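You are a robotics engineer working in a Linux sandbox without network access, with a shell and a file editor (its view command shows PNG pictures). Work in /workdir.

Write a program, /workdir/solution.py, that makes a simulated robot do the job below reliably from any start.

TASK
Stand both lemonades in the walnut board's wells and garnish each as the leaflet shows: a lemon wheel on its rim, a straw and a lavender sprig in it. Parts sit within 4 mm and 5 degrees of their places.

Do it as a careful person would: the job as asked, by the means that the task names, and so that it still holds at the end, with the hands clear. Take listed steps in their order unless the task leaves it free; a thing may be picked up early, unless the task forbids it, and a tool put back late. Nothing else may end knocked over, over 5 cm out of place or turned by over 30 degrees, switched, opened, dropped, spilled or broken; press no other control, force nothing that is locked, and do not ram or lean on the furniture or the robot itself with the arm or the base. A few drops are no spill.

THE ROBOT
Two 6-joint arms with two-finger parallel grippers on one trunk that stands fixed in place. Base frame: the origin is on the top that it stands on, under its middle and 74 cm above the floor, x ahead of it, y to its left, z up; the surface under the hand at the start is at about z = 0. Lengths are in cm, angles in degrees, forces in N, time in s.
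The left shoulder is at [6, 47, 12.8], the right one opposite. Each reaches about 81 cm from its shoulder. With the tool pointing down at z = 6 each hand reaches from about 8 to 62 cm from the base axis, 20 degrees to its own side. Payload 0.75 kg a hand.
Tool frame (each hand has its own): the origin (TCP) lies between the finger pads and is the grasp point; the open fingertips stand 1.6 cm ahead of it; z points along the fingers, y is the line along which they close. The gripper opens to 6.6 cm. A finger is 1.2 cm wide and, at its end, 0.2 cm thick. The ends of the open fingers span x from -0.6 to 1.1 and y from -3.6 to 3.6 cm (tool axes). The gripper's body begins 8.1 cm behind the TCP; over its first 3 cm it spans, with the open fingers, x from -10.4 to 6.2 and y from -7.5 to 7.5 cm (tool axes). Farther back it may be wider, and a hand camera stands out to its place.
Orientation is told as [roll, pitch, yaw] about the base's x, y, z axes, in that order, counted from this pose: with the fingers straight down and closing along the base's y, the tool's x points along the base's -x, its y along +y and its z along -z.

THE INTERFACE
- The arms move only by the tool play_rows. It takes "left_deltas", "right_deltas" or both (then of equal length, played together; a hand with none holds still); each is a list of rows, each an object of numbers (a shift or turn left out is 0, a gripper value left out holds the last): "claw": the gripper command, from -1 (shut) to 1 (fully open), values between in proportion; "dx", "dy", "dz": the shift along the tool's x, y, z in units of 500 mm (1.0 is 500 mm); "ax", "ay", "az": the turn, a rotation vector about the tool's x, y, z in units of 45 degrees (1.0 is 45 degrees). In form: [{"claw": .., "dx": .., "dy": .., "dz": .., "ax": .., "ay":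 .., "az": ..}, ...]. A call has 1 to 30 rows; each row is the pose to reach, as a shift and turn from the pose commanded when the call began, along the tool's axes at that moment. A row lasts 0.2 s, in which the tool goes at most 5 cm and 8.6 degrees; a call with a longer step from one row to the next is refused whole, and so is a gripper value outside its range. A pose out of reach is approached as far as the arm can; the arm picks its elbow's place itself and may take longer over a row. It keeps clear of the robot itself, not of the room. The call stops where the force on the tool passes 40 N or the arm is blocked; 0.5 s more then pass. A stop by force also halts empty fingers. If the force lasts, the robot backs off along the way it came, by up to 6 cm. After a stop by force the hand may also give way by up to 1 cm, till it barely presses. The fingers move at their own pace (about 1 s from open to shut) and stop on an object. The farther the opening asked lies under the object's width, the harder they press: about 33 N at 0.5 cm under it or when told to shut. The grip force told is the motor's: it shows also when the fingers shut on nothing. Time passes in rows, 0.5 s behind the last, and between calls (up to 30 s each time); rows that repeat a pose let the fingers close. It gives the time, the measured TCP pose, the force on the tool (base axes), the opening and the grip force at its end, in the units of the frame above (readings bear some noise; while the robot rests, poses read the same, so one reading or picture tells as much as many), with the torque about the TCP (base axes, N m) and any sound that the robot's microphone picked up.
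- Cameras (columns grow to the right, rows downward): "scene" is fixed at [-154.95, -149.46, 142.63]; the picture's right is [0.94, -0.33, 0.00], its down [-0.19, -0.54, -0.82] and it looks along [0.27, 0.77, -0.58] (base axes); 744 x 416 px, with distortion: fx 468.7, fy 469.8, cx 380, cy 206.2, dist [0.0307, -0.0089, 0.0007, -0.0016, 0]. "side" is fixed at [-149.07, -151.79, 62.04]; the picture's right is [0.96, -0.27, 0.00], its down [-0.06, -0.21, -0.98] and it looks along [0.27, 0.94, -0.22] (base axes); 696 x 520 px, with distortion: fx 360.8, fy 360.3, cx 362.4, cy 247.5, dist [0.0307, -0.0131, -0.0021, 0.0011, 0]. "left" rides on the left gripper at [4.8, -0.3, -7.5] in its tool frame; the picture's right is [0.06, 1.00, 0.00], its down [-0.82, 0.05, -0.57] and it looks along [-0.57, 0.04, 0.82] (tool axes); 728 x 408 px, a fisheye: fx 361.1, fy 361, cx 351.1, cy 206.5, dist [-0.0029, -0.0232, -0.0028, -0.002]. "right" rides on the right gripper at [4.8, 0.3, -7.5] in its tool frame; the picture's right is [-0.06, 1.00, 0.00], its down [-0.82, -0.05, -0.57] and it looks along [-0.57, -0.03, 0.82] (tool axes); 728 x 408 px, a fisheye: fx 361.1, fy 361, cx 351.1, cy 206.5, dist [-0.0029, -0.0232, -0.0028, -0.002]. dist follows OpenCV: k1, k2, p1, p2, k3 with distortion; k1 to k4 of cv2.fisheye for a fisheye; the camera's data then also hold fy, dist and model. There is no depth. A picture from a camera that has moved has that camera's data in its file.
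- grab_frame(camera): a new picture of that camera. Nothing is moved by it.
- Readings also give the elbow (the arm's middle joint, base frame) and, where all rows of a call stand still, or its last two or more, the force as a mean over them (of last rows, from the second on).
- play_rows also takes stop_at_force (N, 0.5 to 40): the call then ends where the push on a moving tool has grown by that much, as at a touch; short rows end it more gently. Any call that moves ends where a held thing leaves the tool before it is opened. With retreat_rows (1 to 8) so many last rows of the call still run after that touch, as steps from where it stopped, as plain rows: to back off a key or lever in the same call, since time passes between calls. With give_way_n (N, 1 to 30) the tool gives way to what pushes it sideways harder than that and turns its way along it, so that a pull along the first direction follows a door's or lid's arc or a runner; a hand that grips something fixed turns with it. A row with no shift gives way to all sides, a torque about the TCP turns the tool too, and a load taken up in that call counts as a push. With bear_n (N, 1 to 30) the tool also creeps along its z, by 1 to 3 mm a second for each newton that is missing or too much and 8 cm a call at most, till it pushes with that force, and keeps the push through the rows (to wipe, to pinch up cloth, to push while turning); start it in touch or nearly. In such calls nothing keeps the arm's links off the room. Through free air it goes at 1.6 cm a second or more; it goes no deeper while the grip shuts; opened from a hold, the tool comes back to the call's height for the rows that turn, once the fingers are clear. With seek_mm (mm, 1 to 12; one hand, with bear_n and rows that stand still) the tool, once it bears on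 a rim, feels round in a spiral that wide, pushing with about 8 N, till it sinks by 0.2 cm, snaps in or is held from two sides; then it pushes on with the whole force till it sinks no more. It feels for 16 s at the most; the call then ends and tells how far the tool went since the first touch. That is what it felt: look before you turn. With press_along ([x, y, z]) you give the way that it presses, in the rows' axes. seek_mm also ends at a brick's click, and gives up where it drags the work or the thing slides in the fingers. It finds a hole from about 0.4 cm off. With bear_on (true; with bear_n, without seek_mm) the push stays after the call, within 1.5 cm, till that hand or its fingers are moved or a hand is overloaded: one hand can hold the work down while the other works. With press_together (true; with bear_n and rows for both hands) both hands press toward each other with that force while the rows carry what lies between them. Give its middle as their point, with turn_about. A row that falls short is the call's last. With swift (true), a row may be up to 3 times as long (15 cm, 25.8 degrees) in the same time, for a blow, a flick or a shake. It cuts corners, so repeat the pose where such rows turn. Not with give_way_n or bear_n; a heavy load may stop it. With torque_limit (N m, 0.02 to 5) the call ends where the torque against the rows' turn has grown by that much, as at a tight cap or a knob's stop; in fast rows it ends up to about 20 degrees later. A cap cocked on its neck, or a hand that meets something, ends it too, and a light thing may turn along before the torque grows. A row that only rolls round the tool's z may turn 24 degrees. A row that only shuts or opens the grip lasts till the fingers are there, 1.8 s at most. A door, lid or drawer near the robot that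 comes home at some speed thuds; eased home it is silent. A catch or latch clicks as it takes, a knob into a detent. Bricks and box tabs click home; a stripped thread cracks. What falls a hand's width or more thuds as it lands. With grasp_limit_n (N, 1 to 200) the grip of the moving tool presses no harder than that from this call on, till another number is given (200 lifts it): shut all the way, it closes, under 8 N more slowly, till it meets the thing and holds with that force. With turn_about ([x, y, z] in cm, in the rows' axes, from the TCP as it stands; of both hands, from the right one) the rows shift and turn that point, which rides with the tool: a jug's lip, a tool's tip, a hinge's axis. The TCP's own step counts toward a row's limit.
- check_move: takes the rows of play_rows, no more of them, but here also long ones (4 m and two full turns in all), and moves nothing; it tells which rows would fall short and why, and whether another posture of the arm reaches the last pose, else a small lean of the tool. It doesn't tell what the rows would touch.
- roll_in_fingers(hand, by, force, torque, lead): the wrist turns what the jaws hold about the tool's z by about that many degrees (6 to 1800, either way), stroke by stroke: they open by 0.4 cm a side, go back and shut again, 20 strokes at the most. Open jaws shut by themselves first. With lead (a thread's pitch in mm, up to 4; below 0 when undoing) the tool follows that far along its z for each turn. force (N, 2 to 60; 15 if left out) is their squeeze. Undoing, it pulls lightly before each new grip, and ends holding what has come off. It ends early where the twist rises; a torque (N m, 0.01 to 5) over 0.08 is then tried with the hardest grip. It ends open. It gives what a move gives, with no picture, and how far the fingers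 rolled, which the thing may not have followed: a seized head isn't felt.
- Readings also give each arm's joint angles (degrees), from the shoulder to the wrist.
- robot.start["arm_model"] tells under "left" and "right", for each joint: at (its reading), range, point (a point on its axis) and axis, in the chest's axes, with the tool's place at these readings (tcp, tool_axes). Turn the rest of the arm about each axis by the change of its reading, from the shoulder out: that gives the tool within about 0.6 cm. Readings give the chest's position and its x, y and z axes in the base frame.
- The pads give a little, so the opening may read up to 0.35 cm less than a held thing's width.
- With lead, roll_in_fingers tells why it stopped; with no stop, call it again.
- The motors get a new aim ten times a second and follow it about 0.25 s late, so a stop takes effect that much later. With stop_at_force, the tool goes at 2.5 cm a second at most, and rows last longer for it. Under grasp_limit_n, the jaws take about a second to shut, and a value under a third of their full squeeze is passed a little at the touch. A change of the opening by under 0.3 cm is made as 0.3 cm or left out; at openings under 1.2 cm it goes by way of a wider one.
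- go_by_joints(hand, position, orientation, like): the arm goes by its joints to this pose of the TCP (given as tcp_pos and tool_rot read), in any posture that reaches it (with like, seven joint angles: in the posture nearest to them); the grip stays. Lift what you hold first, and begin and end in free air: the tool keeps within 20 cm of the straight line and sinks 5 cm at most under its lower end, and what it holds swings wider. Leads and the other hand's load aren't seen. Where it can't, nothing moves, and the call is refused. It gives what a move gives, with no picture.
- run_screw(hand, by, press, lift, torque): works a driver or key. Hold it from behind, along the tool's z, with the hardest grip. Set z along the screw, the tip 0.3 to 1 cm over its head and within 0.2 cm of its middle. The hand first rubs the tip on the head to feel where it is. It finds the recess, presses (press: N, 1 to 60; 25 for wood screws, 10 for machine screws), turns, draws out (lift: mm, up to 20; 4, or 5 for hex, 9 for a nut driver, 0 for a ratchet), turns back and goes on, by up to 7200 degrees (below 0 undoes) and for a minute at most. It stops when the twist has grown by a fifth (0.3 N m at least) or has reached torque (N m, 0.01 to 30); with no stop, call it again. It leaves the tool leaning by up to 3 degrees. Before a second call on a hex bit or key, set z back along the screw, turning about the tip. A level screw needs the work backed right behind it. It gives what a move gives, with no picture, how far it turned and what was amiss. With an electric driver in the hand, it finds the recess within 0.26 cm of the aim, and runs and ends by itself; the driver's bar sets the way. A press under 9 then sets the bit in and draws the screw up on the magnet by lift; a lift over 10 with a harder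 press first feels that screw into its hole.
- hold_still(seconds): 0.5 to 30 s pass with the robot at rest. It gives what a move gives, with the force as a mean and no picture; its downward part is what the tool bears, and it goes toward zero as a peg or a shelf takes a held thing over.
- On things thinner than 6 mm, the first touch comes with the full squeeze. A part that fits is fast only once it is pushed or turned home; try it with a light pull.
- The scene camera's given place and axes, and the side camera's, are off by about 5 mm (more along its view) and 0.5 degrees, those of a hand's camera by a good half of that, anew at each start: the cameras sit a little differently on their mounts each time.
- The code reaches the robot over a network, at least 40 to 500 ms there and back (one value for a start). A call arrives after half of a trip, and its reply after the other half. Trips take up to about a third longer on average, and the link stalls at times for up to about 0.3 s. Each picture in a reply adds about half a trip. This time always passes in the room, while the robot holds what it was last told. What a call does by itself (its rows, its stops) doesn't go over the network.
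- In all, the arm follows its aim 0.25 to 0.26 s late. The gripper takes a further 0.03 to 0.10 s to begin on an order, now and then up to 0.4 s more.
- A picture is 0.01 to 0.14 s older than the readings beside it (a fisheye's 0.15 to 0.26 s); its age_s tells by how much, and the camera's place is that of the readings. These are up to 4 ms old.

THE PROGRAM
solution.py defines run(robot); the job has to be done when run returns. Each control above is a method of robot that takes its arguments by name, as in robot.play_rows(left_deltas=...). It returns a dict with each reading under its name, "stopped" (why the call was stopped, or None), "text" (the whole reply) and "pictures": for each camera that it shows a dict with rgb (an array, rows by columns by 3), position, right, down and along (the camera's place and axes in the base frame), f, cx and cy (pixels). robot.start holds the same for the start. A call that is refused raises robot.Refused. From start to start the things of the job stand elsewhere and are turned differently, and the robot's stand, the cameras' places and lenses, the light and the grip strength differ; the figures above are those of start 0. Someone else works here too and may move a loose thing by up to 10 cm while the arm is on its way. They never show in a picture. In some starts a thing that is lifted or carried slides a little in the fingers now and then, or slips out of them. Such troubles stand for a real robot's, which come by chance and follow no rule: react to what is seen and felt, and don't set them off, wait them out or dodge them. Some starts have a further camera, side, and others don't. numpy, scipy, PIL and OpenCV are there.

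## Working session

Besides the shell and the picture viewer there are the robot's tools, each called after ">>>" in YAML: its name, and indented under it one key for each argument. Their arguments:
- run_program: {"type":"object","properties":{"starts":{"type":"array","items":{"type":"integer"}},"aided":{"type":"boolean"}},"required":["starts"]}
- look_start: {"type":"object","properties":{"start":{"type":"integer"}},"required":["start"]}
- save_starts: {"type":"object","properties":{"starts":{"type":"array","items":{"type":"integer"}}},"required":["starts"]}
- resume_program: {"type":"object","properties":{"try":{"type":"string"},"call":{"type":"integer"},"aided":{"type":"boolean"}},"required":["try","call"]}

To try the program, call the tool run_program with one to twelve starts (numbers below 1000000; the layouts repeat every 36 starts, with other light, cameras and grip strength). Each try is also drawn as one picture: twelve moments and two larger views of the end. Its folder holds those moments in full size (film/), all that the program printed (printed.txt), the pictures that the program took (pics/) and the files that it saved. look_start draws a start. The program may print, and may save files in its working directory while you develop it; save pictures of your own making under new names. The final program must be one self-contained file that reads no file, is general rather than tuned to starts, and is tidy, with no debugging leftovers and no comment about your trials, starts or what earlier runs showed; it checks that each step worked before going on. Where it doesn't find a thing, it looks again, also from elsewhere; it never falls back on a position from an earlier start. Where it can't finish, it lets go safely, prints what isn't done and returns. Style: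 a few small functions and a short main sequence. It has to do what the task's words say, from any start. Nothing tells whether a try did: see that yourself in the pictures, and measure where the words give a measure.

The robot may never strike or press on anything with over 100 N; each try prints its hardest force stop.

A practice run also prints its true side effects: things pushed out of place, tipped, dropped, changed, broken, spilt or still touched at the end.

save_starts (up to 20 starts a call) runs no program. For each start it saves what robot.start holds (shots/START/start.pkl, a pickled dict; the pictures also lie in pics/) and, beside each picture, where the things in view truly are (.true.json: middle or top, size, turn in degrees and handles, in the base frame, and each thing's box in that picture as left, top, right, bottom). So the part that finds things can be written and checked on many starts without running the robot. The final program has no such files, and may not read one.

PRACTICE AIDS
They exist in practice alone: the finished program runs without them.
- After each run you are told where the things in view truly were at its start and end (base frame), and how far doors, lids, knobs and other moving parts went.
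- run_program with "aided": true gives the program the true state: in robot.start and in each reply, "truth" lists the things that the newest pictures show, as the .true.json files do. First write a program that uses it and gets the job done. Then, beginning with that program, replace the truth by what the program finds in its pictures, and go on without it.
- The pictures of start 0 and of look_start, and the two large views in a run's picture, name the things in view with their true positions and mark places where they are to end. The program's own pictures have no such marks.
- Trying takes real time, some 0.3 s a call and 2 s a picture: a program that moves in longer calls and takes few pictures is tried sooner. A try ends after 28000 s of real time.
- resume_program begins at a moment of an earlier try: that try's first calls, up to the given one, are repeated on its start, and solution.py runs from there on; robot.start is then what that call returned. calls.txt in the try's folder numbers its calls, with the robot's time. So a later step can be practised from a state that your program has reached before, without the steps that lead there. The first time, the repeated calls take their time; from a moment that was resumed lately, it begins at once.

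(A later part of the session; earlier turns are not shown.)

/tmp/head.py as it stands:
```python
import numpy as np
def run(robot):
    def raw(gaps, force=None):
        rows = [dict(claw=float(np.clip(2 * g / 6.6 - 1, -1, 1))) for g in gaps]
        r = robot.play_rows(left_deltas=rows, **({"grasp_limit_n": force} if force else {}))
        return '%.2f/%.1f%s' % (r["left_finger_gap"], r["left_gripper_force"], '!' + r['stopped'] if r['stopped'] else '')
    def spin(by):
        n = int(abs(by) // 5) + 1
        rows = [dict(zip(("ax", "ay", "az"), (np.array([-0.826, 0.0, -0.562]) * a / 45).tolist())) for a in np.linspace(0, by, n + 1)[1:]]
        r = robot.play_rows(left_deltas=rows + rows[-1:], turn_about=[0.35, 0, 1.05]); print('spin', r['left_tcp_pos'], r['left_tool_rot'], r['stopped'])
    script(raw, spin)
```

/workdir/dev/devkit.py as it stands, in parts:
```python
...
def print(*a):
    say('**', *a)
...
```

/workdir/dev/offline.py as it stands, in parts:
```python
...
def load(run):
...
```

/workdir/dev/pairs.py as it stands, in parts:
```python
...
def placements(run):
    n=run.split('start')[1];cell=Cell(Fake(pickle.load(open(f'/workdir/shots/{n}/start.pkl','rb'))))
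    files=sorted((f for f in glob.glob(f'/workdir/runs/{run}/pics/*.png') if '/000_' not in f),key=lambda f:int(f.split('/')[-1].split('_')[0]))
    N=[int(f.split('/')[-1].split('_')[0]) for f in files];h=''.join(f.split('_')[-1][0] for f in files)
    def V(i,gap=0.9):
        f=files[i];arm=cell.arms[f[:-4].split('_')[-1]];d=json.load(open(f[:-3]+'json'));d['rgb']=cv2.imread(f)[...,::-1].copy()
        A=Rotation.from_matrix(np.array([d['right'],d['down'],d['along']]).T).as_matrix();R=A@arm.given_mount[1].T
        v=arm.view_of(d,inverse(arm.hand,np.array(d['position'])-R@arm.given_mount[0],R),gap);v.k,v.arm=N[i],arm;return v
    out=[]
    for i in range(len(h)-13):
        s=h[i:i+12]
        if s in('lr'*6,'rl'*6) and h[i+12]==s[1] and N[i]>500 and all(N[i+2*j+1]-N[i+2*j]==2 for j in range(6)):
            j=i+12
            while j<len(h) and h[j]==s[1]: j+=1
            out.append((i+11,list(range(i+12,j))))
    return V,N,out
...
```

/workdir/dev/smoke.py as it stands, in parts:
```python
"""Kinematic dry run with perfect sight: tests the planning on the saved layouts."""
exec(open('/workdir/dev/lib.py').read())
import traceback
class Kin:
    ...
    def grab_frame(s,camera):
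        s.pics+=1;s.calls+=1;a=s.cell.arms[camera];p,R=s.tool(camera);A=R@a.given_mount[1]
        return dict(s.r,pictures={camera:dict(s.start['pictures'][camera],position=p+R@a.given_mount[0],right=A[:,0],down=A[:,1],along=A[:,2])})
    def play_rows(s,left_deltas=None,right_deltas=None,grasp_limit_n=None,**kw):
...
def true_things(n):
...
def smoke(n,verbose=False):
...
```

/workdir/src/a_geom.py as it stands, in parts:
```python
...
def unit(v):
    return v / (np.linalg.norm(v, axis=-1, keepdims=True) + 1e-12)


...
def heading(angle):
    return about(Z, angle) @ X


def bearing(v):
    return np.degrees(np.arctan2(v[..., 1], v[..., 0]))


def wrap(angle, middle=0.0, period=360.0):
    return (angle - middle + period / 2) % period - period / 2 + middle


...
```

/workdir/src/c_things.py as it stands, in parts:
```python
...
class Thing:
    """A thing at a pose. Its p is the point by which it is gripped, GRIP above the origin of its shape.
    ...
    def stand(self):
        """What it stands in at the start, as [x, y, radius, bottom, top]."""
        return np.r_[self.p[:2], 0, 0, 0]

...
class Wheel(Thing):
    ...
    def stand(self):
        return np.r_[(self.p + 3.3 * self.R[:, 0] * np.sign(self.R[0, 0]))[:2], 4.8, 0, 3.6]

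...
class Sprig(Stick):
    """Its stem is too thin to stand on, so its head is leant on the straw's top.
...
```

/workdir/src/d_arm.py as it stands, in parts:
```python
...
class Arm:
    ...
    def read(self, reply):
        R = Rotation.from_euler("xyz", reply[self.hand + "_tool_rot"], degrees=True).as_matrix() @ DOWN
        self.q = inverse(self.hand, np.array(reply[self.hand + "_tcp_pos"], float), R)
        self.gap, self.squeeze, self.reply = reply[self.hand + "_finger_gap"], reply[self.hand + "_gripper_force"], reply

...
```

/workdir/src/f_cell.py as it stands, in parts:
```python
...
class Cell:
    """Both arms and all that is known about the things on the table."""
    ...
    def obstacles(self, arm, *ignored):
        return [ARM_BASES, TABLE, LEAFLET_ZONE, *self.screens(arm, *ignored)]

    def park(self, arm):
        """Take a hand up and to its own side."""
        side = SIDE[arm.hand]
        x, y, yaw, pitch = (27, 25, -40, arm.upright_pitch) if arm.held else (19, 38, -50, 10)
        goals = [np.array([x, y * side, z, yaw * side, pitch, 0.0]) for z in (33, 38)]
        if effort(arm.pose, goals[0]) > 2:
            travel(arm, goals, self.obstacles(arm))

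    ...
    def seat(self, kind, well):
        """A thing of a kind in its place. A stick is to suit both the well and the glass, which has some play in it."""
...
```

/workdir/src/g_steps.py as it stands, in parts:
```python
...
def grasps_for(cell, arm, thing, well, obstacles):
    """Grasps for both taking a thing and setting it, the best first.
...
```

>>> resume_program:
  try: "102_start72"
  call: 876

```text
start 72: the program ran to its end; ended at 1535 s after 2 calls; force stops 0; side effects: gn sprig1 is still touched; picture: runs/112_start72/film.png
truly, at the start (base frame, cm): walnut serving board middle [20.1, -0.5, 0.9], turned -94.0 degrees; slim lemonade glass middle [15.6, 18.7, 7.5], turned -124.0 degrees; slit lemon wheel middle [6.8, -22.1, 3.2], turned -32.0 degrees; copper straw middle [25.2, -22.7, 10.6], turned -79.0 degrees; cut lavender sprig middle [27.7, 19.5, 11.2], turned -91.0 degrees; slim lemonade glass middle [11.2, 33.9, 7.5], turned -74.0 degrees; slit lemon wheel middle [3.9, -26.8, 3.2], turned -32.0 degrees; copper straw middle [26.3, -28.2, 10.6], turned -79.0 degrees; cut lavender sprig middle [35.2, 28.8, 11.2], turned -111.0 degrees; leaflet middle [42.7, -6.6, 13.3], turned -89.0 degrees; bamboo straw holder middle [25.7, -25.4, 2.5], turned -79.0 degrees; white bud vase middle [27.1, 22.0, 3.5], turned -90.0 degrees; white bud vase middle [35.0, 31.4, 3.5], turned -109.0 degrees; steel garnish dish middle [8.2, -26.2, 1.8], turned -122.0 degrees
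truly, at the end (base frame, cm): walnut serving board middle [20.1, -0.5, 0.9], turned -94.0 degrees; slim lemonade glass middle [19.6, -6.3, 8.3], turned -110.0 degrees; slit lemon wheel middle [19.5, -9.1, 15.4], turned -94.0 degrees; copper straw middle [20.4, -5.8, 12.0], turned -62.0 degrees; cut lavender sprig middle [27.2, 19.4, 11.2], turned -102.0 degrees; slim lemonade glass middle [20.6, 5.5, 8.3], turned 82.0 degrees; slit lemon wheel middle [20.8, 8.1, 15.4], turned -93.0 degrees; copper straw middle [21.1, 5.0, 12.0], turned -26.0 degrees; cut lavender sprig middle [19.0, -5.7, 13.5], turned -106.0 degrees; white bud vase middle [27.1, 22.0, 3.5], turned -90.0 degrees; white bud vase middle [35.0, 31.4, 3.5], turned -109.0 degrees; leaflet middle [42.7, -6.6, 13.3], turned -89.0 degrees; bamboo straw holder middle [25.7, -25.4, 2.5], turned -79.0 degrees; steel garnish dish middle [8.2, -26.2, 1.8], turned -122.0 degrees
spin [27.05, 15.21, 20.7] [12.2, -35.0, -49.2] None
0.86/8.8
```

```bash
cd /workdir; cp old/final_D.py solution.py
```

```text
(no output)
```

```bash
cd /workdir; cat /tmp/head.py > solution.py; cat >> solution.py <<'E'
def script(raw, spin):
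    spin(-18); print(raw([0.75] * 8, 200))
E
```

```text
(no output)
```

>>> resume_program:
  try: "102_start72"
  call: 876

```text
start 72: the program ran to its end; ended at 1535 s after 2 calls; force stops 0; side effects: gn sprig1 broken; gn sprig1 is still touched; picture: runs/113_start72/film.png
truly, at the start (base frame, cm): walnut serving board middle [20.1, -0.5, 0.9], turned -94.0 degrees; slim lemonade glass middle [15.6, 18.7, 7.5], turned -124.0 degrees; slit lemon wheel middle [6.8, -22.1, 3.2], turned -32.0 degrees; copper straw middle [25.2, -22.7, 10.6], turned -79.0 degrees; cut lavender sprig middle [27.7, 19.5, 11.2], turned -91.0 degrees; slim lemonade glass middle [11.2, 33.9, 7.5], turned -74.0 degrees; slit lemon wheel middle [3.9, -26.8, 3.2], turned -32.0 degrees; copper straw middle [26.3, -28.2, 10.6], turned -79.0 degrees; cut lavender sprig middle [35.2, 28.8, 11.2], turned -111.0 degrees; leaflet middle [42.7, -6.6, 13.3], turned -89.0 degrees; bamboo straw holder middle [25.7, -25.4, 2.5], turned -79.0 degrees; white bud vase middle [27.1, 22.0, 3.5], turned -90.0 degrees; white bud vase middle [35.0, 31.4, 3.5], turned -109.0 degrees; steel garnish dish middle [8.2, -26.2, 1.8], turned -122.0 degrees
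truly, at the end (base frame, cm): walnut serving board middle [20.1, -0.5, 0.9], turned -94.0 degrees; slim lemonade glass middle [19.6, -6.3, 8.3], turned -110.0 degrees; slit lemon wheel middle [19.5, -9.1, 15.4], turned -94.0 degrees; copper straw middle [20.4, -5.8, 12.0], turned -62.0 degrees; cut lavender sprig middle [27.3, 19.4, 11.2], turned -92.0 degrees; slim lemonade glass middle [20.6, 5.5, 8.3], turned 82.0 degrees; slit lemon wheel middle [20.8, 8.1, 15.4], turned -93.0 degrees; copper straw middle [21.1, 5.0, 12.0], turned -26.0 degrees; cut lavender sprig middle [19.0, -5.7, 13.5], turned -106.0 degrees; white bud vase middle [27.1, 22.0, 3.5], turned -90.0 degrees; white bud vase middle [35.0, 31.4, 3.5], turned -109.0 degrees; leaflet middle [42.7, -6.6, 13.3], turned -89.0 degrees; bamboo straw holder middle [25.7, -25.4, 2.5], turned -79.0 degrees; steel garnish dish middle [8.2, -26.2, 1.8], turned -122.0 degrees
spin [27.33, 15.37, 20.69] [7.5, -34.1, -56.2] None
0.87/11.7
```

```bash
cd /workdir; cp old/final_D.py solution.py; cat > /tmp/t5.py <<'E'
import json,glob,numpy as np,os
rows=[]
for n in range(36):
    T={}
    for c in('scene','side','left','right'):
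        f=f'/workdir/shots/{n}/pics/000_{c}.true.json'
        if os.path.exists(f):
            for t in json.load(open(f))['things']: T[t['name'],tuple(t['centre'])]=t
    V=[t for t in T.values() if 'vase' in t['name']];S=[t for t in T.values() if 'sprig' in t['name']]
    for s in S:
        if not V: continue
        v=min(V,key=lambda v:np.linalg.norm(np.subtract(v['centre'],s['centre'])[:2]));d=np.subtract(s['centre'],v['centre'])[:2]
        if np.linalg.norm(d)<4: rows.append((n,s['yaw'],round(np.degrees(np.arctan2(d[1],d[0]))),round((s['yaw']-np.degrees(np.arctan2(d[1],d[0]))+180)%360-180),s['tilt'],s['yaw']-v['yaw']))
R=np.array(rows);print(R[:,3].tolist());print(R[:,3].mean(),R[:,3].std());print(R[:,5].tolist());print(R[:,2].tolist())
E
python3 /tmp/t5.py
```

```text
[-14.0, -25.0, -26.0, -15.0, -26.0, -15.0, -27.0, -16.0, -25.0, -14.0, -26.0, -14.0, -26.0, -14.0, -25.0, -14.0, -27.0, -14.0, -26.0, -16.0, -24.0, -14.0, -24.0, -16.0, -24.0, -16.0, -25.0, -15.0, -25.0, -14.0, -23.0, -17.0, -26.0, -15.0, -25.0, -15.0, -25.0, -17.0, -26.0, -14.0, -25.0, -16.0, -26.0, -14.0, -26.0, -14.0, -26.0, -14.0, -25.0, -15.0, -26.0, -15.0, -25.0, -14.0, -23.0, -15.0, -24.0, -14.0, -24.0, -16.0, -24.0, -16.0, -26.0, -14.0, -25.0, -17.0, -26.0, -14.0, -25.0, -14.0, -27.0]
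-20.140845070422536 5.2789664338580184
[-1.0, -2.0, -2.0, -1.0, -2.0, -1.0, -2.0, -1.0, -2.0, -1.0, -2.0, -1.0, -2.0, -1.0, -2.0, -1.0, -2.0, -1.0, -2.0, -1.0, -2.0, -1.0, -2.0, -1.0, -2.0, -1.0, -2.0, -1.0, -2.0, -1.0, -2.0, -1.0, -2.0, -2.0, -2.0, -1.0, -2.0, -1.0, -2.0, -1.0, -2.0, -1.0, -2.0, -1.0, -2.0, -1.0, -2.0, -1.0, -2.0, -1.0, -2.0, -1.0, -2.0, -1.0, -2.0, -1.0, -2.0, -1.0, -2.0, -1.0, -2.0, -2.0, -2.0, -1.0, -2.0, -1.0, -2.0, -1.0, -2.0, -1.0, -2.0]
[-77.0, -86.0, -64.0, -88.0, -85.0, -74.0, -64.0, -72.0, -31.0, -79.0, -77.0, -61.0, -48.0, -83.0, -99.0, -77.0, -81.0, -77.0, -97.0, -42.0, -48.0, -72.0, -79.0, -69.0, -86.0, -81.0, -34.0, -74.0, -90.0, -111.0, -79.0, -81.0, -62.0, -81.0, -58.0, -72.0, -48.0, -56.0, -59.0, -81.0, -103.0, -67.0, -32.0, -77.0, -45.0, -83.0, -72.0, -39.0, -54.0, -94.0, -51.0, -67.0, -69.0, -77.0, -58.0, -88.0, -94.0, -81.0, -32.0, -72.0, -47.0, -62.0, -54.0, -72.0, -77.0, -39.0, -36.0, -56.0, -95.0, -94.0, -103.0]
```

```bash
cd /workdir; cat dev/lib.py | head -30; cat src/e_plan.py
```

```text
import glob,pickle,sys,time,os,json
for f in sorted(glob.glob('/workdir/src/[a-z]_*.py')): exec(compile(open(f).read(),f,'exec'))
np.set_printoptions(precision=2,suppress=True,linewidth=200)
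class Fake:
    def __init__(s,start): s.start=start
KEY={'walnut': 'board', 'slim': 'glass', 'slit': 'wheel', 'copper': 'straw', 'cut': 'sprig', 'white': 'vase', 'bamboo': 'holder', 'steel': 'dish'}


# ---------------------------------------------------------------- planning
# An obstacle is a set of upright cylinders, one a row: [x, y, radius, bottom, top].

TABLE = np.array([[0, 0, 300, -50, 0.0]])
MAST = np.array([[0, 0, 5.2, 0, 12]] + [[2.8 - 0.35 * z, 0, 3.2, z, z + 4] for z in range(12, 70, 4)])
ARM_BASES = np.array([[x, y, radius, 0, top] for x, radius, top in ((6, 8, 17.0), (-7, 8, 9)) for y in (47, -47)])
LEAFLET_ZONE = np.array([[131 + 0.7 * z, 0, 100, 0, z + 3] for z in range(0, 25, 4)])
UNSURVEYED = np.array([[0, 0, 300, 0, 23.0]])
EFFORT = np.array([1, 1, 1, 0.15, 0.15, 0.15])  # weights of a pose's parts in the length of a way
RANDOM = np.random.default_rng(1)


def as_obstacle(centres, radii):
    centres, radii = centres.reshape(-1, 3), np.broadcast_to(radii, centres.shape[:-1]).ravel()
    return np.c_[centres[:, :2], radii, centres[:, 2] - radii, centres[:, 2] + radii]


def distance_to(obstacle, points, far=8.0):
    """How far each point is from an obstacle, up to far; below 0 inside it."""
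    flat, (ox, oy, radius, bottom, top) = points.reshape(-1, 3), obstacle.T
    low, high = np.min([ox - radius, oy - radius, bottom], 1) - far, np.max([ox + radius, oy + radius, top], 1) + far
    near = np.flatnonzero(np.all([(flat[:, i] > low[i]) & (flat[:, i] < high[i]) for i in range(3)], 0))
    x, y, z = flat[near].T.astype(np.float32, order="C")
    least, distances = np.full(len(near), far, np.float32), np.full(len(flat), far, np.float32)
    for ox, oy, radius, bottom, top in obstacle.tolist():
        side, over = np.sqrt((x - ox) ** 2 + (y - oy) ** 2) - radius, np.maximum(bottom - z, z - top)
        corner = np.sqrt(np.maximum(side, 0) ** 2 + np.maximum(over, 0) ** 2)
        least = np.minimum(least, corner + np.minimum(np.maximum(side, over), 0))
    distances[near] = least
    return distances.reshape(points.shape[:-1])


def clearance(arm, poses, obstacles, opened=0):
    """How far the arm stays from each obstacle (last axis) at some poses."""
    centres, radii = arm.balls(poses, opened)
    return np.stack([np.min(distance_to(obstacle, centres) - radii, -1) for obstacle in obstacles], -1)


def joint_room(arm, poses):
    """Degrees to the nearest joint limit, or to having the wrist right over the shoulder."""
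    q = arm.joints(poses)
    lean = q[..., 1] + (q[..., 2] + KINK) / 2
    return np.minimum(np.minimum(q - JOINT_LOW, JOINT_HIGH - q).min(-1), 3 * (lean - 12))


def effort(a, b):
    return np.linalg.norm((a - b) * EFFORT, axis=-1)


def routes(arm, goal, obstacles):
    """Corners of clear ways to the goal, ever more roundabout. A load leans no more on the way than at its ends."""
    start = arm.pose
    ends = clearance(arm, np.array([start, goal]), obstacles)
    room = min(0, *joint_room(arm, np.array([start, goal]))) - 1.5

    def cost(paths, shyness=0.15):
        run = np.pad(np.cumsum(effort(paths[:, 1:], paths[:, :-1]), 1), ((0, 0), (1, 0)))[..., None]
        needed, wished = (np.minimum(ends[0] + k * run, ends[1] + k * (run[:, -1:] - run)) for k in (0.15, shyness))
        clear = clearance(arm, paths, obstacles)
        strain = np.maximum(room - joint_room(arm, paths), 0).max(1)
        strain += np.abs(np.diff(arm.joints(paths), axis=1)).max((1, 2)) > 90
        tight = np.maximum(np.minimum(wished, 3) - clear, 0).max(2)
        safe = (strain == 0) & np.all(clear > np.minimum(needed - 0.25, 1.2), (1, 2))
        return run[:, -1, 0] + 30 * tight.max(1) ** 2 + 60 * np.mean(tight, 1) + 20 * strain + 100 * ~safe, safe

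    price, safe = cost(polyline([start, goal], 1, 3)[None])
    if safe[0] and price[0] < effort(start, goal) + 3:
        yield [goal]
    stray = np.array([6, 6, 5, 25, 10, 8]) * ([1, 1, 1, 1, 0, 0] if arm.held else 1)
    for boldness, shyness in ((1, 0.15), (1.5, 0.4), (2, 0.8)):
        lifted = np.linspace(start, goal, 3) + np.multiply.outer([0, 4, 8, 13, 18], [0, 0, 1, 0, 0, 0])[:, None]
        elite = np.vstack([lifted, np.linspace(start, goal, 5)[None, 1:4]])
        for scale in np.geomspace(boldness, 0.12, 9):
            noise = RANDOM.normal(size=(100, 3, 6)) * (RANDOM.random((100, 3, 1)) < 0.6)
            vias = np.vstack([elite, elite[RANDOM.integers(len(elite), size=100)] + noise * stray * scale])
            corners = np.concatenate([np.tile(start, (len(vias), 1, 1)), vias, np.tile(goal, (len(vias), 1, 1))], 1)
            paths = np.linspace(corners[:, :-1], corners[:, 1:], 8, endpoint=False, axis=2).reshape(len(vias), -1, 6)
            elite = vias[np.argsort(cost(np.concatenate([paths, corners[:, -1:]], 1), shyness)[0])[:10]]
        for vias in elite:
            if cost(polyline([start, *vias, goal], 0.8, 3)[None])[1][0]:
                yield [*vias, goal]
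                break


def travel(arm, goals, obstacles):
    """Go to the first of some goals to which there is a clear way, and tell which it was.

    A goal is a pose, or a pose followed by others that the arm must be able to go on to from there.
    """
    for i, (goal, *beyond) in enumerate(map(np.atleast_2d, goals)):
        for corners in routes(arm, goal, obstacles):
            if arm.can_follow(corners + beyond):
                arm.move(*corners, step=arm.held.PACE if arm.held else 3.0)
                return i
    raise Trouble(f"the {arm.hand} arm has no clear way to where it is needed")


def travel_to_best(arm, poses, scores, obstacles):
    best = np.argsort(-scores)[[rank for rank in (0, 1, 2, 4, 8, 16, 32, 64, 128) if rank < len(scores)]]
    return best[travel(arm, poses[best], obstacles)]


def run_up(arm, near, goal, obstacles):
    """A clear pose about a near one, from which all joints have to slide to the goal, so that none sticks short."""
    poses = near + np.array([[0, 0, up, yaw, 0, 0] for up in (0, 1) for yaw in (-6, -3, 0, 3, 6)])
    sliding = np.min(np.abs(arm.joints(poses) - arm.joints(goal)) / FRICTION, 1)
    tight = np.maximum(1.5 - clearance(arm, poses, obstacles), 0).sum(1) + (joint_room(arm, poses) < 0)
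    return poses[np.argmax(sliding - 10 * tight)]


def vantages(arm, points, distance, obstacles, screens, count=20000):
    """The present pose and random ones, if clear, from which the hand's camera looks toward some points.

    Gives the poses, the camera's places, and which of the points each one shows.
    """
    eye = View(arm.picture, (np.zeros(3), np.eye(3)), arm.true_mount(), arm.gap)
    pitch, sway = (arm.upright_pitch, [175, 12, 12]) if arm.held else (15, [175, 50, 60])
    angles = RANDOM.uniform(-1, 1, (count, 3)) * sway + [-65 * SIDE[arm.hand], pitch, 0]
    rays = eye.rays(RANDOM.uniform([0.25, 0.1], [0.75, 0.8], (count, 2)) * eye.size)
    target = eye.p + rays * RANDOM.uniform(*distance, (count, 1))
    offsets = np.einsum("nij,nj->ni", axes_of(np.pad(angles, ((0, 0), (3, 0)))), target)
    poses = np.vstack([arm.pose, np.c_[points.mean(0) - offsets, angles]])
    poses = poses[joint_room(arm, poses) > 2]
    poses = poses[clearance(arm, poses, obstacles).min(-1) > 2.5]
    pixels = eye.pixels((points - poses[:, None, :3]) @ axes_of(poses))
    seen = eye.holds(pixels, 14) & eye.shows(pixels)
    keep = np.argsort(-seen.sum(1), kind="stable")[:900]
    poses, seen = poses[keep], seen[keep]
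    eyes = poses[:, :3] + axes_of(poses) @ eye.p
    sights = np.linspace(eyes[:, None], points + 4 * unit(eyes[:, None] - points), 16)
    for screen in screens:
        seen &= distance_to(screen, sights, 0.1).min(0) > 0
    if not seen.any():
        raise Trouble(f"the {arm.hand} hand has nowhere to look from")
    return poses, eyes, seen
```

```bash
cd /workdir; cat > dev/t_spin.py <<'E'
src=open('/workdir/dev/smoke.py').read().split("def smoke")[0];exec(src)
def one(n,harms):
    rob=Kin(pickle.load(open(f'/workdir/shots/{n}/start.pkl','rb')));cell=rob.cell=Cell(rob);board,things=true_things(n)
    cell.board=board;cell.stands=[t.stand()[None] for t in things];cell.stock=[t for t in things if type(t) is Sprig]
    for arm in cell.arms.values(): cell.park(arm)
    for kind in (Glass,Wheel,Straw):
        for w in (0,1): cell.placed[kind,w]=cell.seat(kind,w);cell.verdicts[kind,w]=True
    arm=cell.arms['left'];out=[]
    for h in harms:
        Sprig.HARMS=h;stock=cell.stock=[t for t in things if type(t) is Sprig];s=''
        for w in (1,0):
            if not cell.stock: break
            G=[grasps_for(cell,arm,t,w,cell.obstacles(arm,t)) for t in cell.stock];i=int(np.argmin([g[0].cost if g else 1e9 for g in G]));t=cell.stock[i]
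            def spin(g): D=t.R.T@g.turned.R;return np.degrees(np.arctan2(D[1,0],D[0,0]))
            s+=' ['+' '.join('%4.0f(%+3.0f) %.1f'%(spin(g),wrap(spin(g),0,90),g.cost) for g in G[i][:2])+']'
            cell.stock=[x for x in cell.stock if x is not t]
        out.append(s)
    print(n,*out,sep=' |',flush=True)
off=np.abs(wrap(Thing.SPINS,0,90))
for n in sys.argv[1:]: one(int(n),[Sprig.HARMS if n==sys.argv[1] and not globals().setdefault('H0',Sprig.HARMS) is None else H0,(off/14)**4])
E
sed -i 's/^for n in sys.argv.*/H0=Sprig.HARMS\nfor n in sys.argv[1:]: one(int(n),[H0,(off\/14)**4])/' dev/t_spin.py; grep -n "def true_things" -A12 dev/smoke.py | tail -5; grep -n "def wrap" -A3 src/a_geom.py; (python3 dev/t_spin.py $(seq 0 17) > /tmp/a.txt 2>&1 &); python3 dev/t_spin.py $(seq 18 35) > /tmp/b.txt 2>&1; sleep 5; cat /tmp/a.txt /tmp/b.txt
```

```text
42-        k=KEY.get(t['name'].split()[0]);c=np.array(t['centre']);R=about(Z,t['yaw'])@about(Y,t['tilt'])
43-        if k=='board': board=Board(c*[1,1,0],about(Z,wrap(t['yaw'],90,180)))
44-        for kind,name,m in((Glass,'glass',7.5),(Wheel,'wheel',0),(Straw,'straw',10),(Sprig,'sprig',11.5)):
45-            if k==name: out.append(kind(c+(kind.GRIP-m)*R[:,2],R))
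46-    return board,out
90:def wrap(angle, middle=0.0, period=360.0):
91-    return (angle - middle + period / 2) % period - period / 2 + middle
92-
93-
0 | [   6( +6) 6.5   84( -6) 7.2] [  78(-12) 4.3    6( +6) 4.6] | [   6( +6) 6.6   84( -6) 7.2] [  84( -6) 4.4    6( +6) 4.6]
1 | [   6( +6) 15.6  -24(-24) 17.5] [   6( +6) 11.3   84( -6) 11.9] | [   6( +6) 15.7    6( +6) 17.8] [   6( +6) 11.4   84( -6) 11.9]
2 | [   6( +6) 10.4   78(-12) 10.8] [  78(-12) 7.0    6( +6) 7.2] | [   6( +6) 10.4   84( -6) 11.1] [  84( -6) 7.1    6( +6) 7.2]
3 | [   6( +6) 4.6    6( +6) 5.4] [   0( +0) 3.8    0( +0) 4.1] | [   6( +6) 4.6    6( +6) 5.4] [   0( +0) 3.8    0( +0) 4.1]
4 | [   6( +6) 4.4    6( +6) 6.2] [   6( +6) 3.5    6( +6) 3.6] | [   6( +6) 4.5    6( +6) 6.3] [   6( +6) 3.5    6( +6) 3.6]
5 | [  12(+12) 13.5   84( -6) 14.2] [   6( +6) 8.7   84( -6) 9.1] | [   6( +6) 13.5   84( -6) 14.2] [   6( +6) 8.7   84( -6) 9.2]
6 | [   6( +6) 6.6   72(-18) 8.2] [   6( +6) 4.4    6( +6) 4.6] | [   0( +0) 6.6    6( +6) 8.6] [   6( +6) 4.5    6( +6) 4.6]
7 | [   6( +6) 11.0    6( +6) 11.1] [  78(-12) 7.6    6( +6) 7.8] | [   6( +6) 11.1    6( +6) 11.2] [  84( -6) 7.7    6( +6) 7.8]
8 | [  12(+12) 11.3   78(-12) 12.2] [   6( +6) 8.8   12(+12) 9.8] | [   6( +6) 11.4   78(-12) 12.6] [   6( +6) 8.8    6( +6) 9.9]
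9 | [   6( +6) 6.7   84( -6) 7.3] [  78(-12) 4.2    6( +6) 4.7] | [   6( +6) 6.7   84( -6) 7.4] [  84( -6) 4.3    6( +6) 4.7]
10 | [   0( +0) 4.5    0( +0) 5.9] [   6( +6) 3.5    6( +6) 3.5] | [   0( +0) 4.5    0( +0) 5.9] [   6( +6) 3.5    6( +6) 3.5]
11 | [   6( +6) 6.5   12(+12) 7.3] [   6( +6) 4.2   84( -6) 4.6] | [   6( +6) 6.5    6( +6) 7.3] [   6( +6) 4.2   84( -6) 4.6]
12 | [   6( +6) 7.2    6( +6) 8.0] [  78(-12) 5.1    6( +6) 5.2] | [   6( +6) 7.3    6( +6) 8.1] [  84( -6) 5.2    6( +6) 5.2]
13 | [   6( +6) 5.0   -0( +0) 5.1] [   6( +6) 3.9    6( +6) 4.3] | [   6( +6) 5.0   -0( +0) 5.1] [   6( +6) 4.0    6( +6) 4.3]
14 | [   6( +6) 4.5   78(-12) 5.2] [  78(-12) 3.8   78(-12) 4.2] | [   6( +6) 4.5   78(-12) 5.6] [  84( -6) 3.9   84( -6) 4.3]
15 | [   6( +6) 16.3   84( -6) 17.0] [   6( +6) 13.1   84( -6) 13.6] | [   6( +6) 16.4   84( -6) 17.1] [   6( +6) 13.2   84( -6) 13.7]
16 | [   6( +6) 6.0    6( +6) 6.6] [   6( +6) 4.1   78(-12) 4.3] | [   6( +6) 6.1    6( +6) 6.7] [   6( +6) 4.1   84( -6) 4.4]
17 | [   6( +6) 7.5    6( +6) 8.1] [   6( +6) 4.7    6( +6) 5.4] | [   6( +6) 7.6    6( +6) 8.1] [   6( +6) 4.8    6( +6) 5.4]
18 | [  -0( +0) 7.3   -0( +0) 8.6] [   6( +6) 4.4   12(+12) 5.1] | [  -0( +0) 7.3   -0( +0) 8.6] [   6( +6) 4.5    6( +6) 5.1]
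19 | [   6( +6) 12.4    6( +6) 12.7] [   6( +6) 7.8   84( -6) 8.5] | [   6( +6) 12.4    6( +6) 12.8] [   6( +6) 7.9   84( -6) 8.5]
20 | [   6( +6) 16.6    6( +6) 17.6] [  78(-12) 10.9    6( +6) 11.0] | [   6( +6) 16.6    6( +6) 17.6] [  84( -6) 10.9    6( +6) 11.0]
21 | [   6( +6) 8.2    6( +6) 10.0] [   6( +6) 4.9    6( +6) 5.5] | [   6( +6) 8.2    6( +6) 10.0] [   6( +6) 4.9    6( +6) 5.5]
22 | [   6( +6) 4.4    6( +6) 5.1] [   6( +6) 3.4    6( +6) 3.6] | [   6( +6) 4.4    6( +6) 5.2] [   6( +6) 3.5    6( +6) 3.6]
23 | [   6( +6) 5.3   84( -6) 5.8] [  78(-12) 4.3    6( +6) 4.3] | [   6( +6) 5.3   84( -6) 5.8] [   6( +6) 4.3   84( -6) 4.4]
24 | [  -0( +0) 9.8  -72(+18) 11.6] [  -0( +0) 5.6   -0( +0) 7.0] | [  -0( +0) 9.8   -0( +0) 11.8] [  -0( +0) 5.6   -0( +0) 7.0]
25 | [   6( +6) 5.2   12(+12) 5.9] [   6( +6) 4.0   12(+12) 4.4] | [   6( +6) 5.2    6( +6) 5.9] [   6( +6) 4.1    6( +6) 4.5]
26 | [   6( +6) 16.3   78(-12) 17.4] [   6( +6) 12.8   84( -6) 13.4] | [   6( +6) 16.3   84( -6) 17.5] [   6( +6) 12.9   84( -6) 13.4]
27 | [   6( +6) 12.5   78(-12) 13.4] [   6( +6) 8.3    6( +6) 8.9] | [   6( +6) 12.6   84( -6) 13.7] [   6( +6) 8.3    6( +6) 8.9]
28 | [   6( +6) 6.2    6( +6) 8.3] [  78(-12) 4.6    6( +6) 4.7] | [   6( +6) 6.3    6( +6) 8.3] [   6( +6) 4.7   84( -6) 4.7]
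29 | [   6( +6) 8.8    6( +6) 8.9] [ -12(-12) 5.9  -18(-18) 6.2] | [   6( +6) 8.8    6( +6) 9.0] [   6( +6) 6.0   12(+12) 7.0]
30 | [  12(+12) 11.6   84( -6) 12.5] [   6( +6) 8.5   12(+12) 9.0] | [   6( +6) 11.6   84( -6) 12.5] [   6( +6) 8.5    6( +6) 9.1]
31 | [   6( +6) 13.0   66(-24) 15.4] [   6( +6) 7.0   84( -6) 8.0] | [   6( +6) 13.0  -72(+18) 20.6] [   6( +6) 7.0   84( -6) 8.0]
32 | [   6( +6) 5.1   84( -6) 5.8] [   6( +6) 3.7    6( +6) 3.7] | [   6( +6) 5.2   84( -6) 5.8] [   6( +6) 3.7    6( +6) 3.8]
33 | [  -6( -6) 5.1   -6( -6) 5.3] [   6( +6) 3.5    6( +6) 3.9] | [   0( +0) 5.1    0( +0) 5.3] [   6( +6) 3.5    6( +6) 3.9]
34 | [  -0( +0) 5.0   -0( +0) 6.9] [  84( -6) 4.1   78(-12) 4.7] | [  -0( +0) 5.0   -0( +0) 6.9] [  84( -6) 4.1   84( -6) 4.8]
35 | [   6( +6) 10.6   72(-18) 11.7] [   6( +6) 7.2   78(-12) 7.3] | [   6( +6) 10.6    6( +6) 11.8] [   6( +6) 7.3   84( -6) 7.3]
```

```bash
cd /workdir; cat runs/102_start72/pics/937_left.json; echo; cat > dev/t_spin2.py <<'E'
exec(open('/workdir/dev/lib.py').read())
def sprigs(n):
    T={}
    for c in('scene','side','left','right'):
        f=f'/workdir/shots/{n}/pics/000_{c}.true.json'
        if os.path.exists(f):
            for t in json.load(open(f))['things']: T[t['name'],tuple(t['centre'])]=t
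    V=[t for t in T.values() if 'vase' in t['name']]
    for s in [t for t in T.values() if 'sprig' in t['name']]:
        v=min(V,key=lambda v:np.linalg.norm(np.subtract(v['centre'],s['centre'])[:2]));d=np.subtract(s['centre'],v['centre'])*[1,1,0]
        if np.linalg.norm(d)>4: continue
        a=unit(d)*np.sin(np.radians(s['tilt']))+Z*np.cos(np.radians(s['tilt']));h=heading(s['yaw']);x=unit(h-Z*(h@a)/a[2])
        yield np.array(s['centre'])+10.1*a,np.c_[x,np.cross(a,x),a],wrap(s['yaw']-bearing(d))
for run in sorted(sum((glob.glob('/workdir/runs/'+g) for g in sys.argv[1:]),[])):
    n=int(run.split('start')[1]);out=[]
    P=sorted((int(f.split('/')[-1].split('_')[0]),json.load(open(f))) for f in glob.glob(run+'/pics/*_left.json') if '000_' not in f)
    for p,R,var in sprigs(n%36):
        best=None
        for k,c in P:
            A=np.array([c['right'],c['down'],c['along']]).T@np.array([[0.06,1,0],[-.82,.05,-.57],[-.57,.04,.82]]);t=np.array(c['position'])-A@[4.8,-.3,-7.5]
            if np.linalg.norm(t+3*A[:,2]-p)<2.6: best=k,A[:,1]@R
        if best: d=best[1];s=np.degrees(np.arctan2(-d[0],d[1]));out.append('pic %4d var %3.0f spin %4.0f off %+3.0f'%(best[0],var,s,wrap(s,0,90)))
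    print(run.split('/')[-1],*out,sep=' | ')
E
python3 dev/t_spin2.py '085*' '093*' '102*'
```

```text
{"position": [18.53, 20.04, 25.12], "right": [0.5109, 0.8385, 0.1892], "down": [0.1595, -0.3087, 0.9376], "along": [0.8448, -0.4489, -0.2915], "f": 361.1, "cx": 351.1, "cy": 206.5, "fy": 361.0, "dist": [-0.0029, -0.0232, -0.0028, -0.002], "model": "fisheye", "age_s": 0.213}
085_start38 | pic  840 var -15 spin   69 off -21 | pic  950 var -26 spin   16 off +16
085_start47 | pic  814 var -14 spin   -1 off  -1 | pic  920 var -24 spin   12 off +12
085_start57 | pic  897 var -16 spin   -0 off  -0 | pic  788 var -26 spin   15 off +15
085_start58
085_start59 | pic  830 var -14 spin   -3 off  -3 | pic 1078 var -26 spin   14 off +14
085_start60 | pic  769 var -14 spin    0 off  +0 | pic  871 var -25 spin   10 off +10
085_start61 | pic 1225 var -15 spin   65 off -25 | pic  978 var -26 spin   11 off +11
085_start63 | pic  669 var -23 spin   13 off +13
085_start64 | pic 1054 var -15 spin   -2 off  -2 | pic  954 var -24 spin   18 off +18
085_start65 | pic 1161 var -14 spin   -8 off  -8 | pic  785 var -24 spin   -5 off  -5
085_start69 | pic  976 var -17 spin   -9 off  -9 | pic 1075 var -26 spin    9 off  +9
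085_start71 | pic  805 var -14 spin   -5 off  -5 | pic  908 var -27 spin   84 off  -6
093_start37 | pic  857 var -26 spin   11 off +11
093_start41 | pic  884 var -14 spin   -4 off  -4 | pic  777 var -26 spin   11 off +11
093_start43 | pic  918 var -14 spin   -3 off  -3 | pic 1169 var -25 spin   84 off  -6
093_start44 | pic  812 var -14 spin   -6 off  -6 | pic  932 var -27 spin    5 off  +5
093_start51 | pic 1064 var -14 spin   -2 off  -2 | pic  818 var -23 spin   21 off +21
093_start55 | pic  762 var -17 spin   -5 off  -5 | pic  864 var -26 spin   13 off +13
093_start56 | pic  797 var -14 spin   -2 off  -2 | pic  903 var -25 spin   88 off  -2
093_start62 | pic 1008 var -15 spin    2 off  +2 | pic  905 var -25 spin   25 off +25
093_start66 | pic 1020 var -16 spin  -10 off -10 | pic  911 var -24 spin   -0 off  -0
093_start67 | pic  797 var -16 spin   -2 off  -2 | pic  906 var -26 spin   18 off +18
093_start68 | pic  792 var -14 spin   -2 off  -2 | pic 1165 var -25 spin   11 off +11
093_start70 | pic  799 var -14 spin   -7 off  -7 | pic 1177 var -25 spin   90 off  -0
102_start72 | pic  937 var -14 spin   57 off -33 | pic  829 var -25 spin   79 off -11
102_start74 | pic  800 var -15 spin   74 off -16 | pic  901 var -26 spin   93 off  +3
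102_start75 | pic  911 var -15 spin   -1 off  -1 | pic  805 var -27 spin   12 off +12
102_start76 | pic  832 var -16 spin   -9 off  -9 | pic  934 var -25 spin   17 off +17
102_start78 | pic  866 var -14 spin   -8 off  -8 | pic  764 var -26 spin   13 off +13
102_start81 | pic  770 var -14 spin    0 off  +0 | pic  873 var -26 spin   85 off  -5
```

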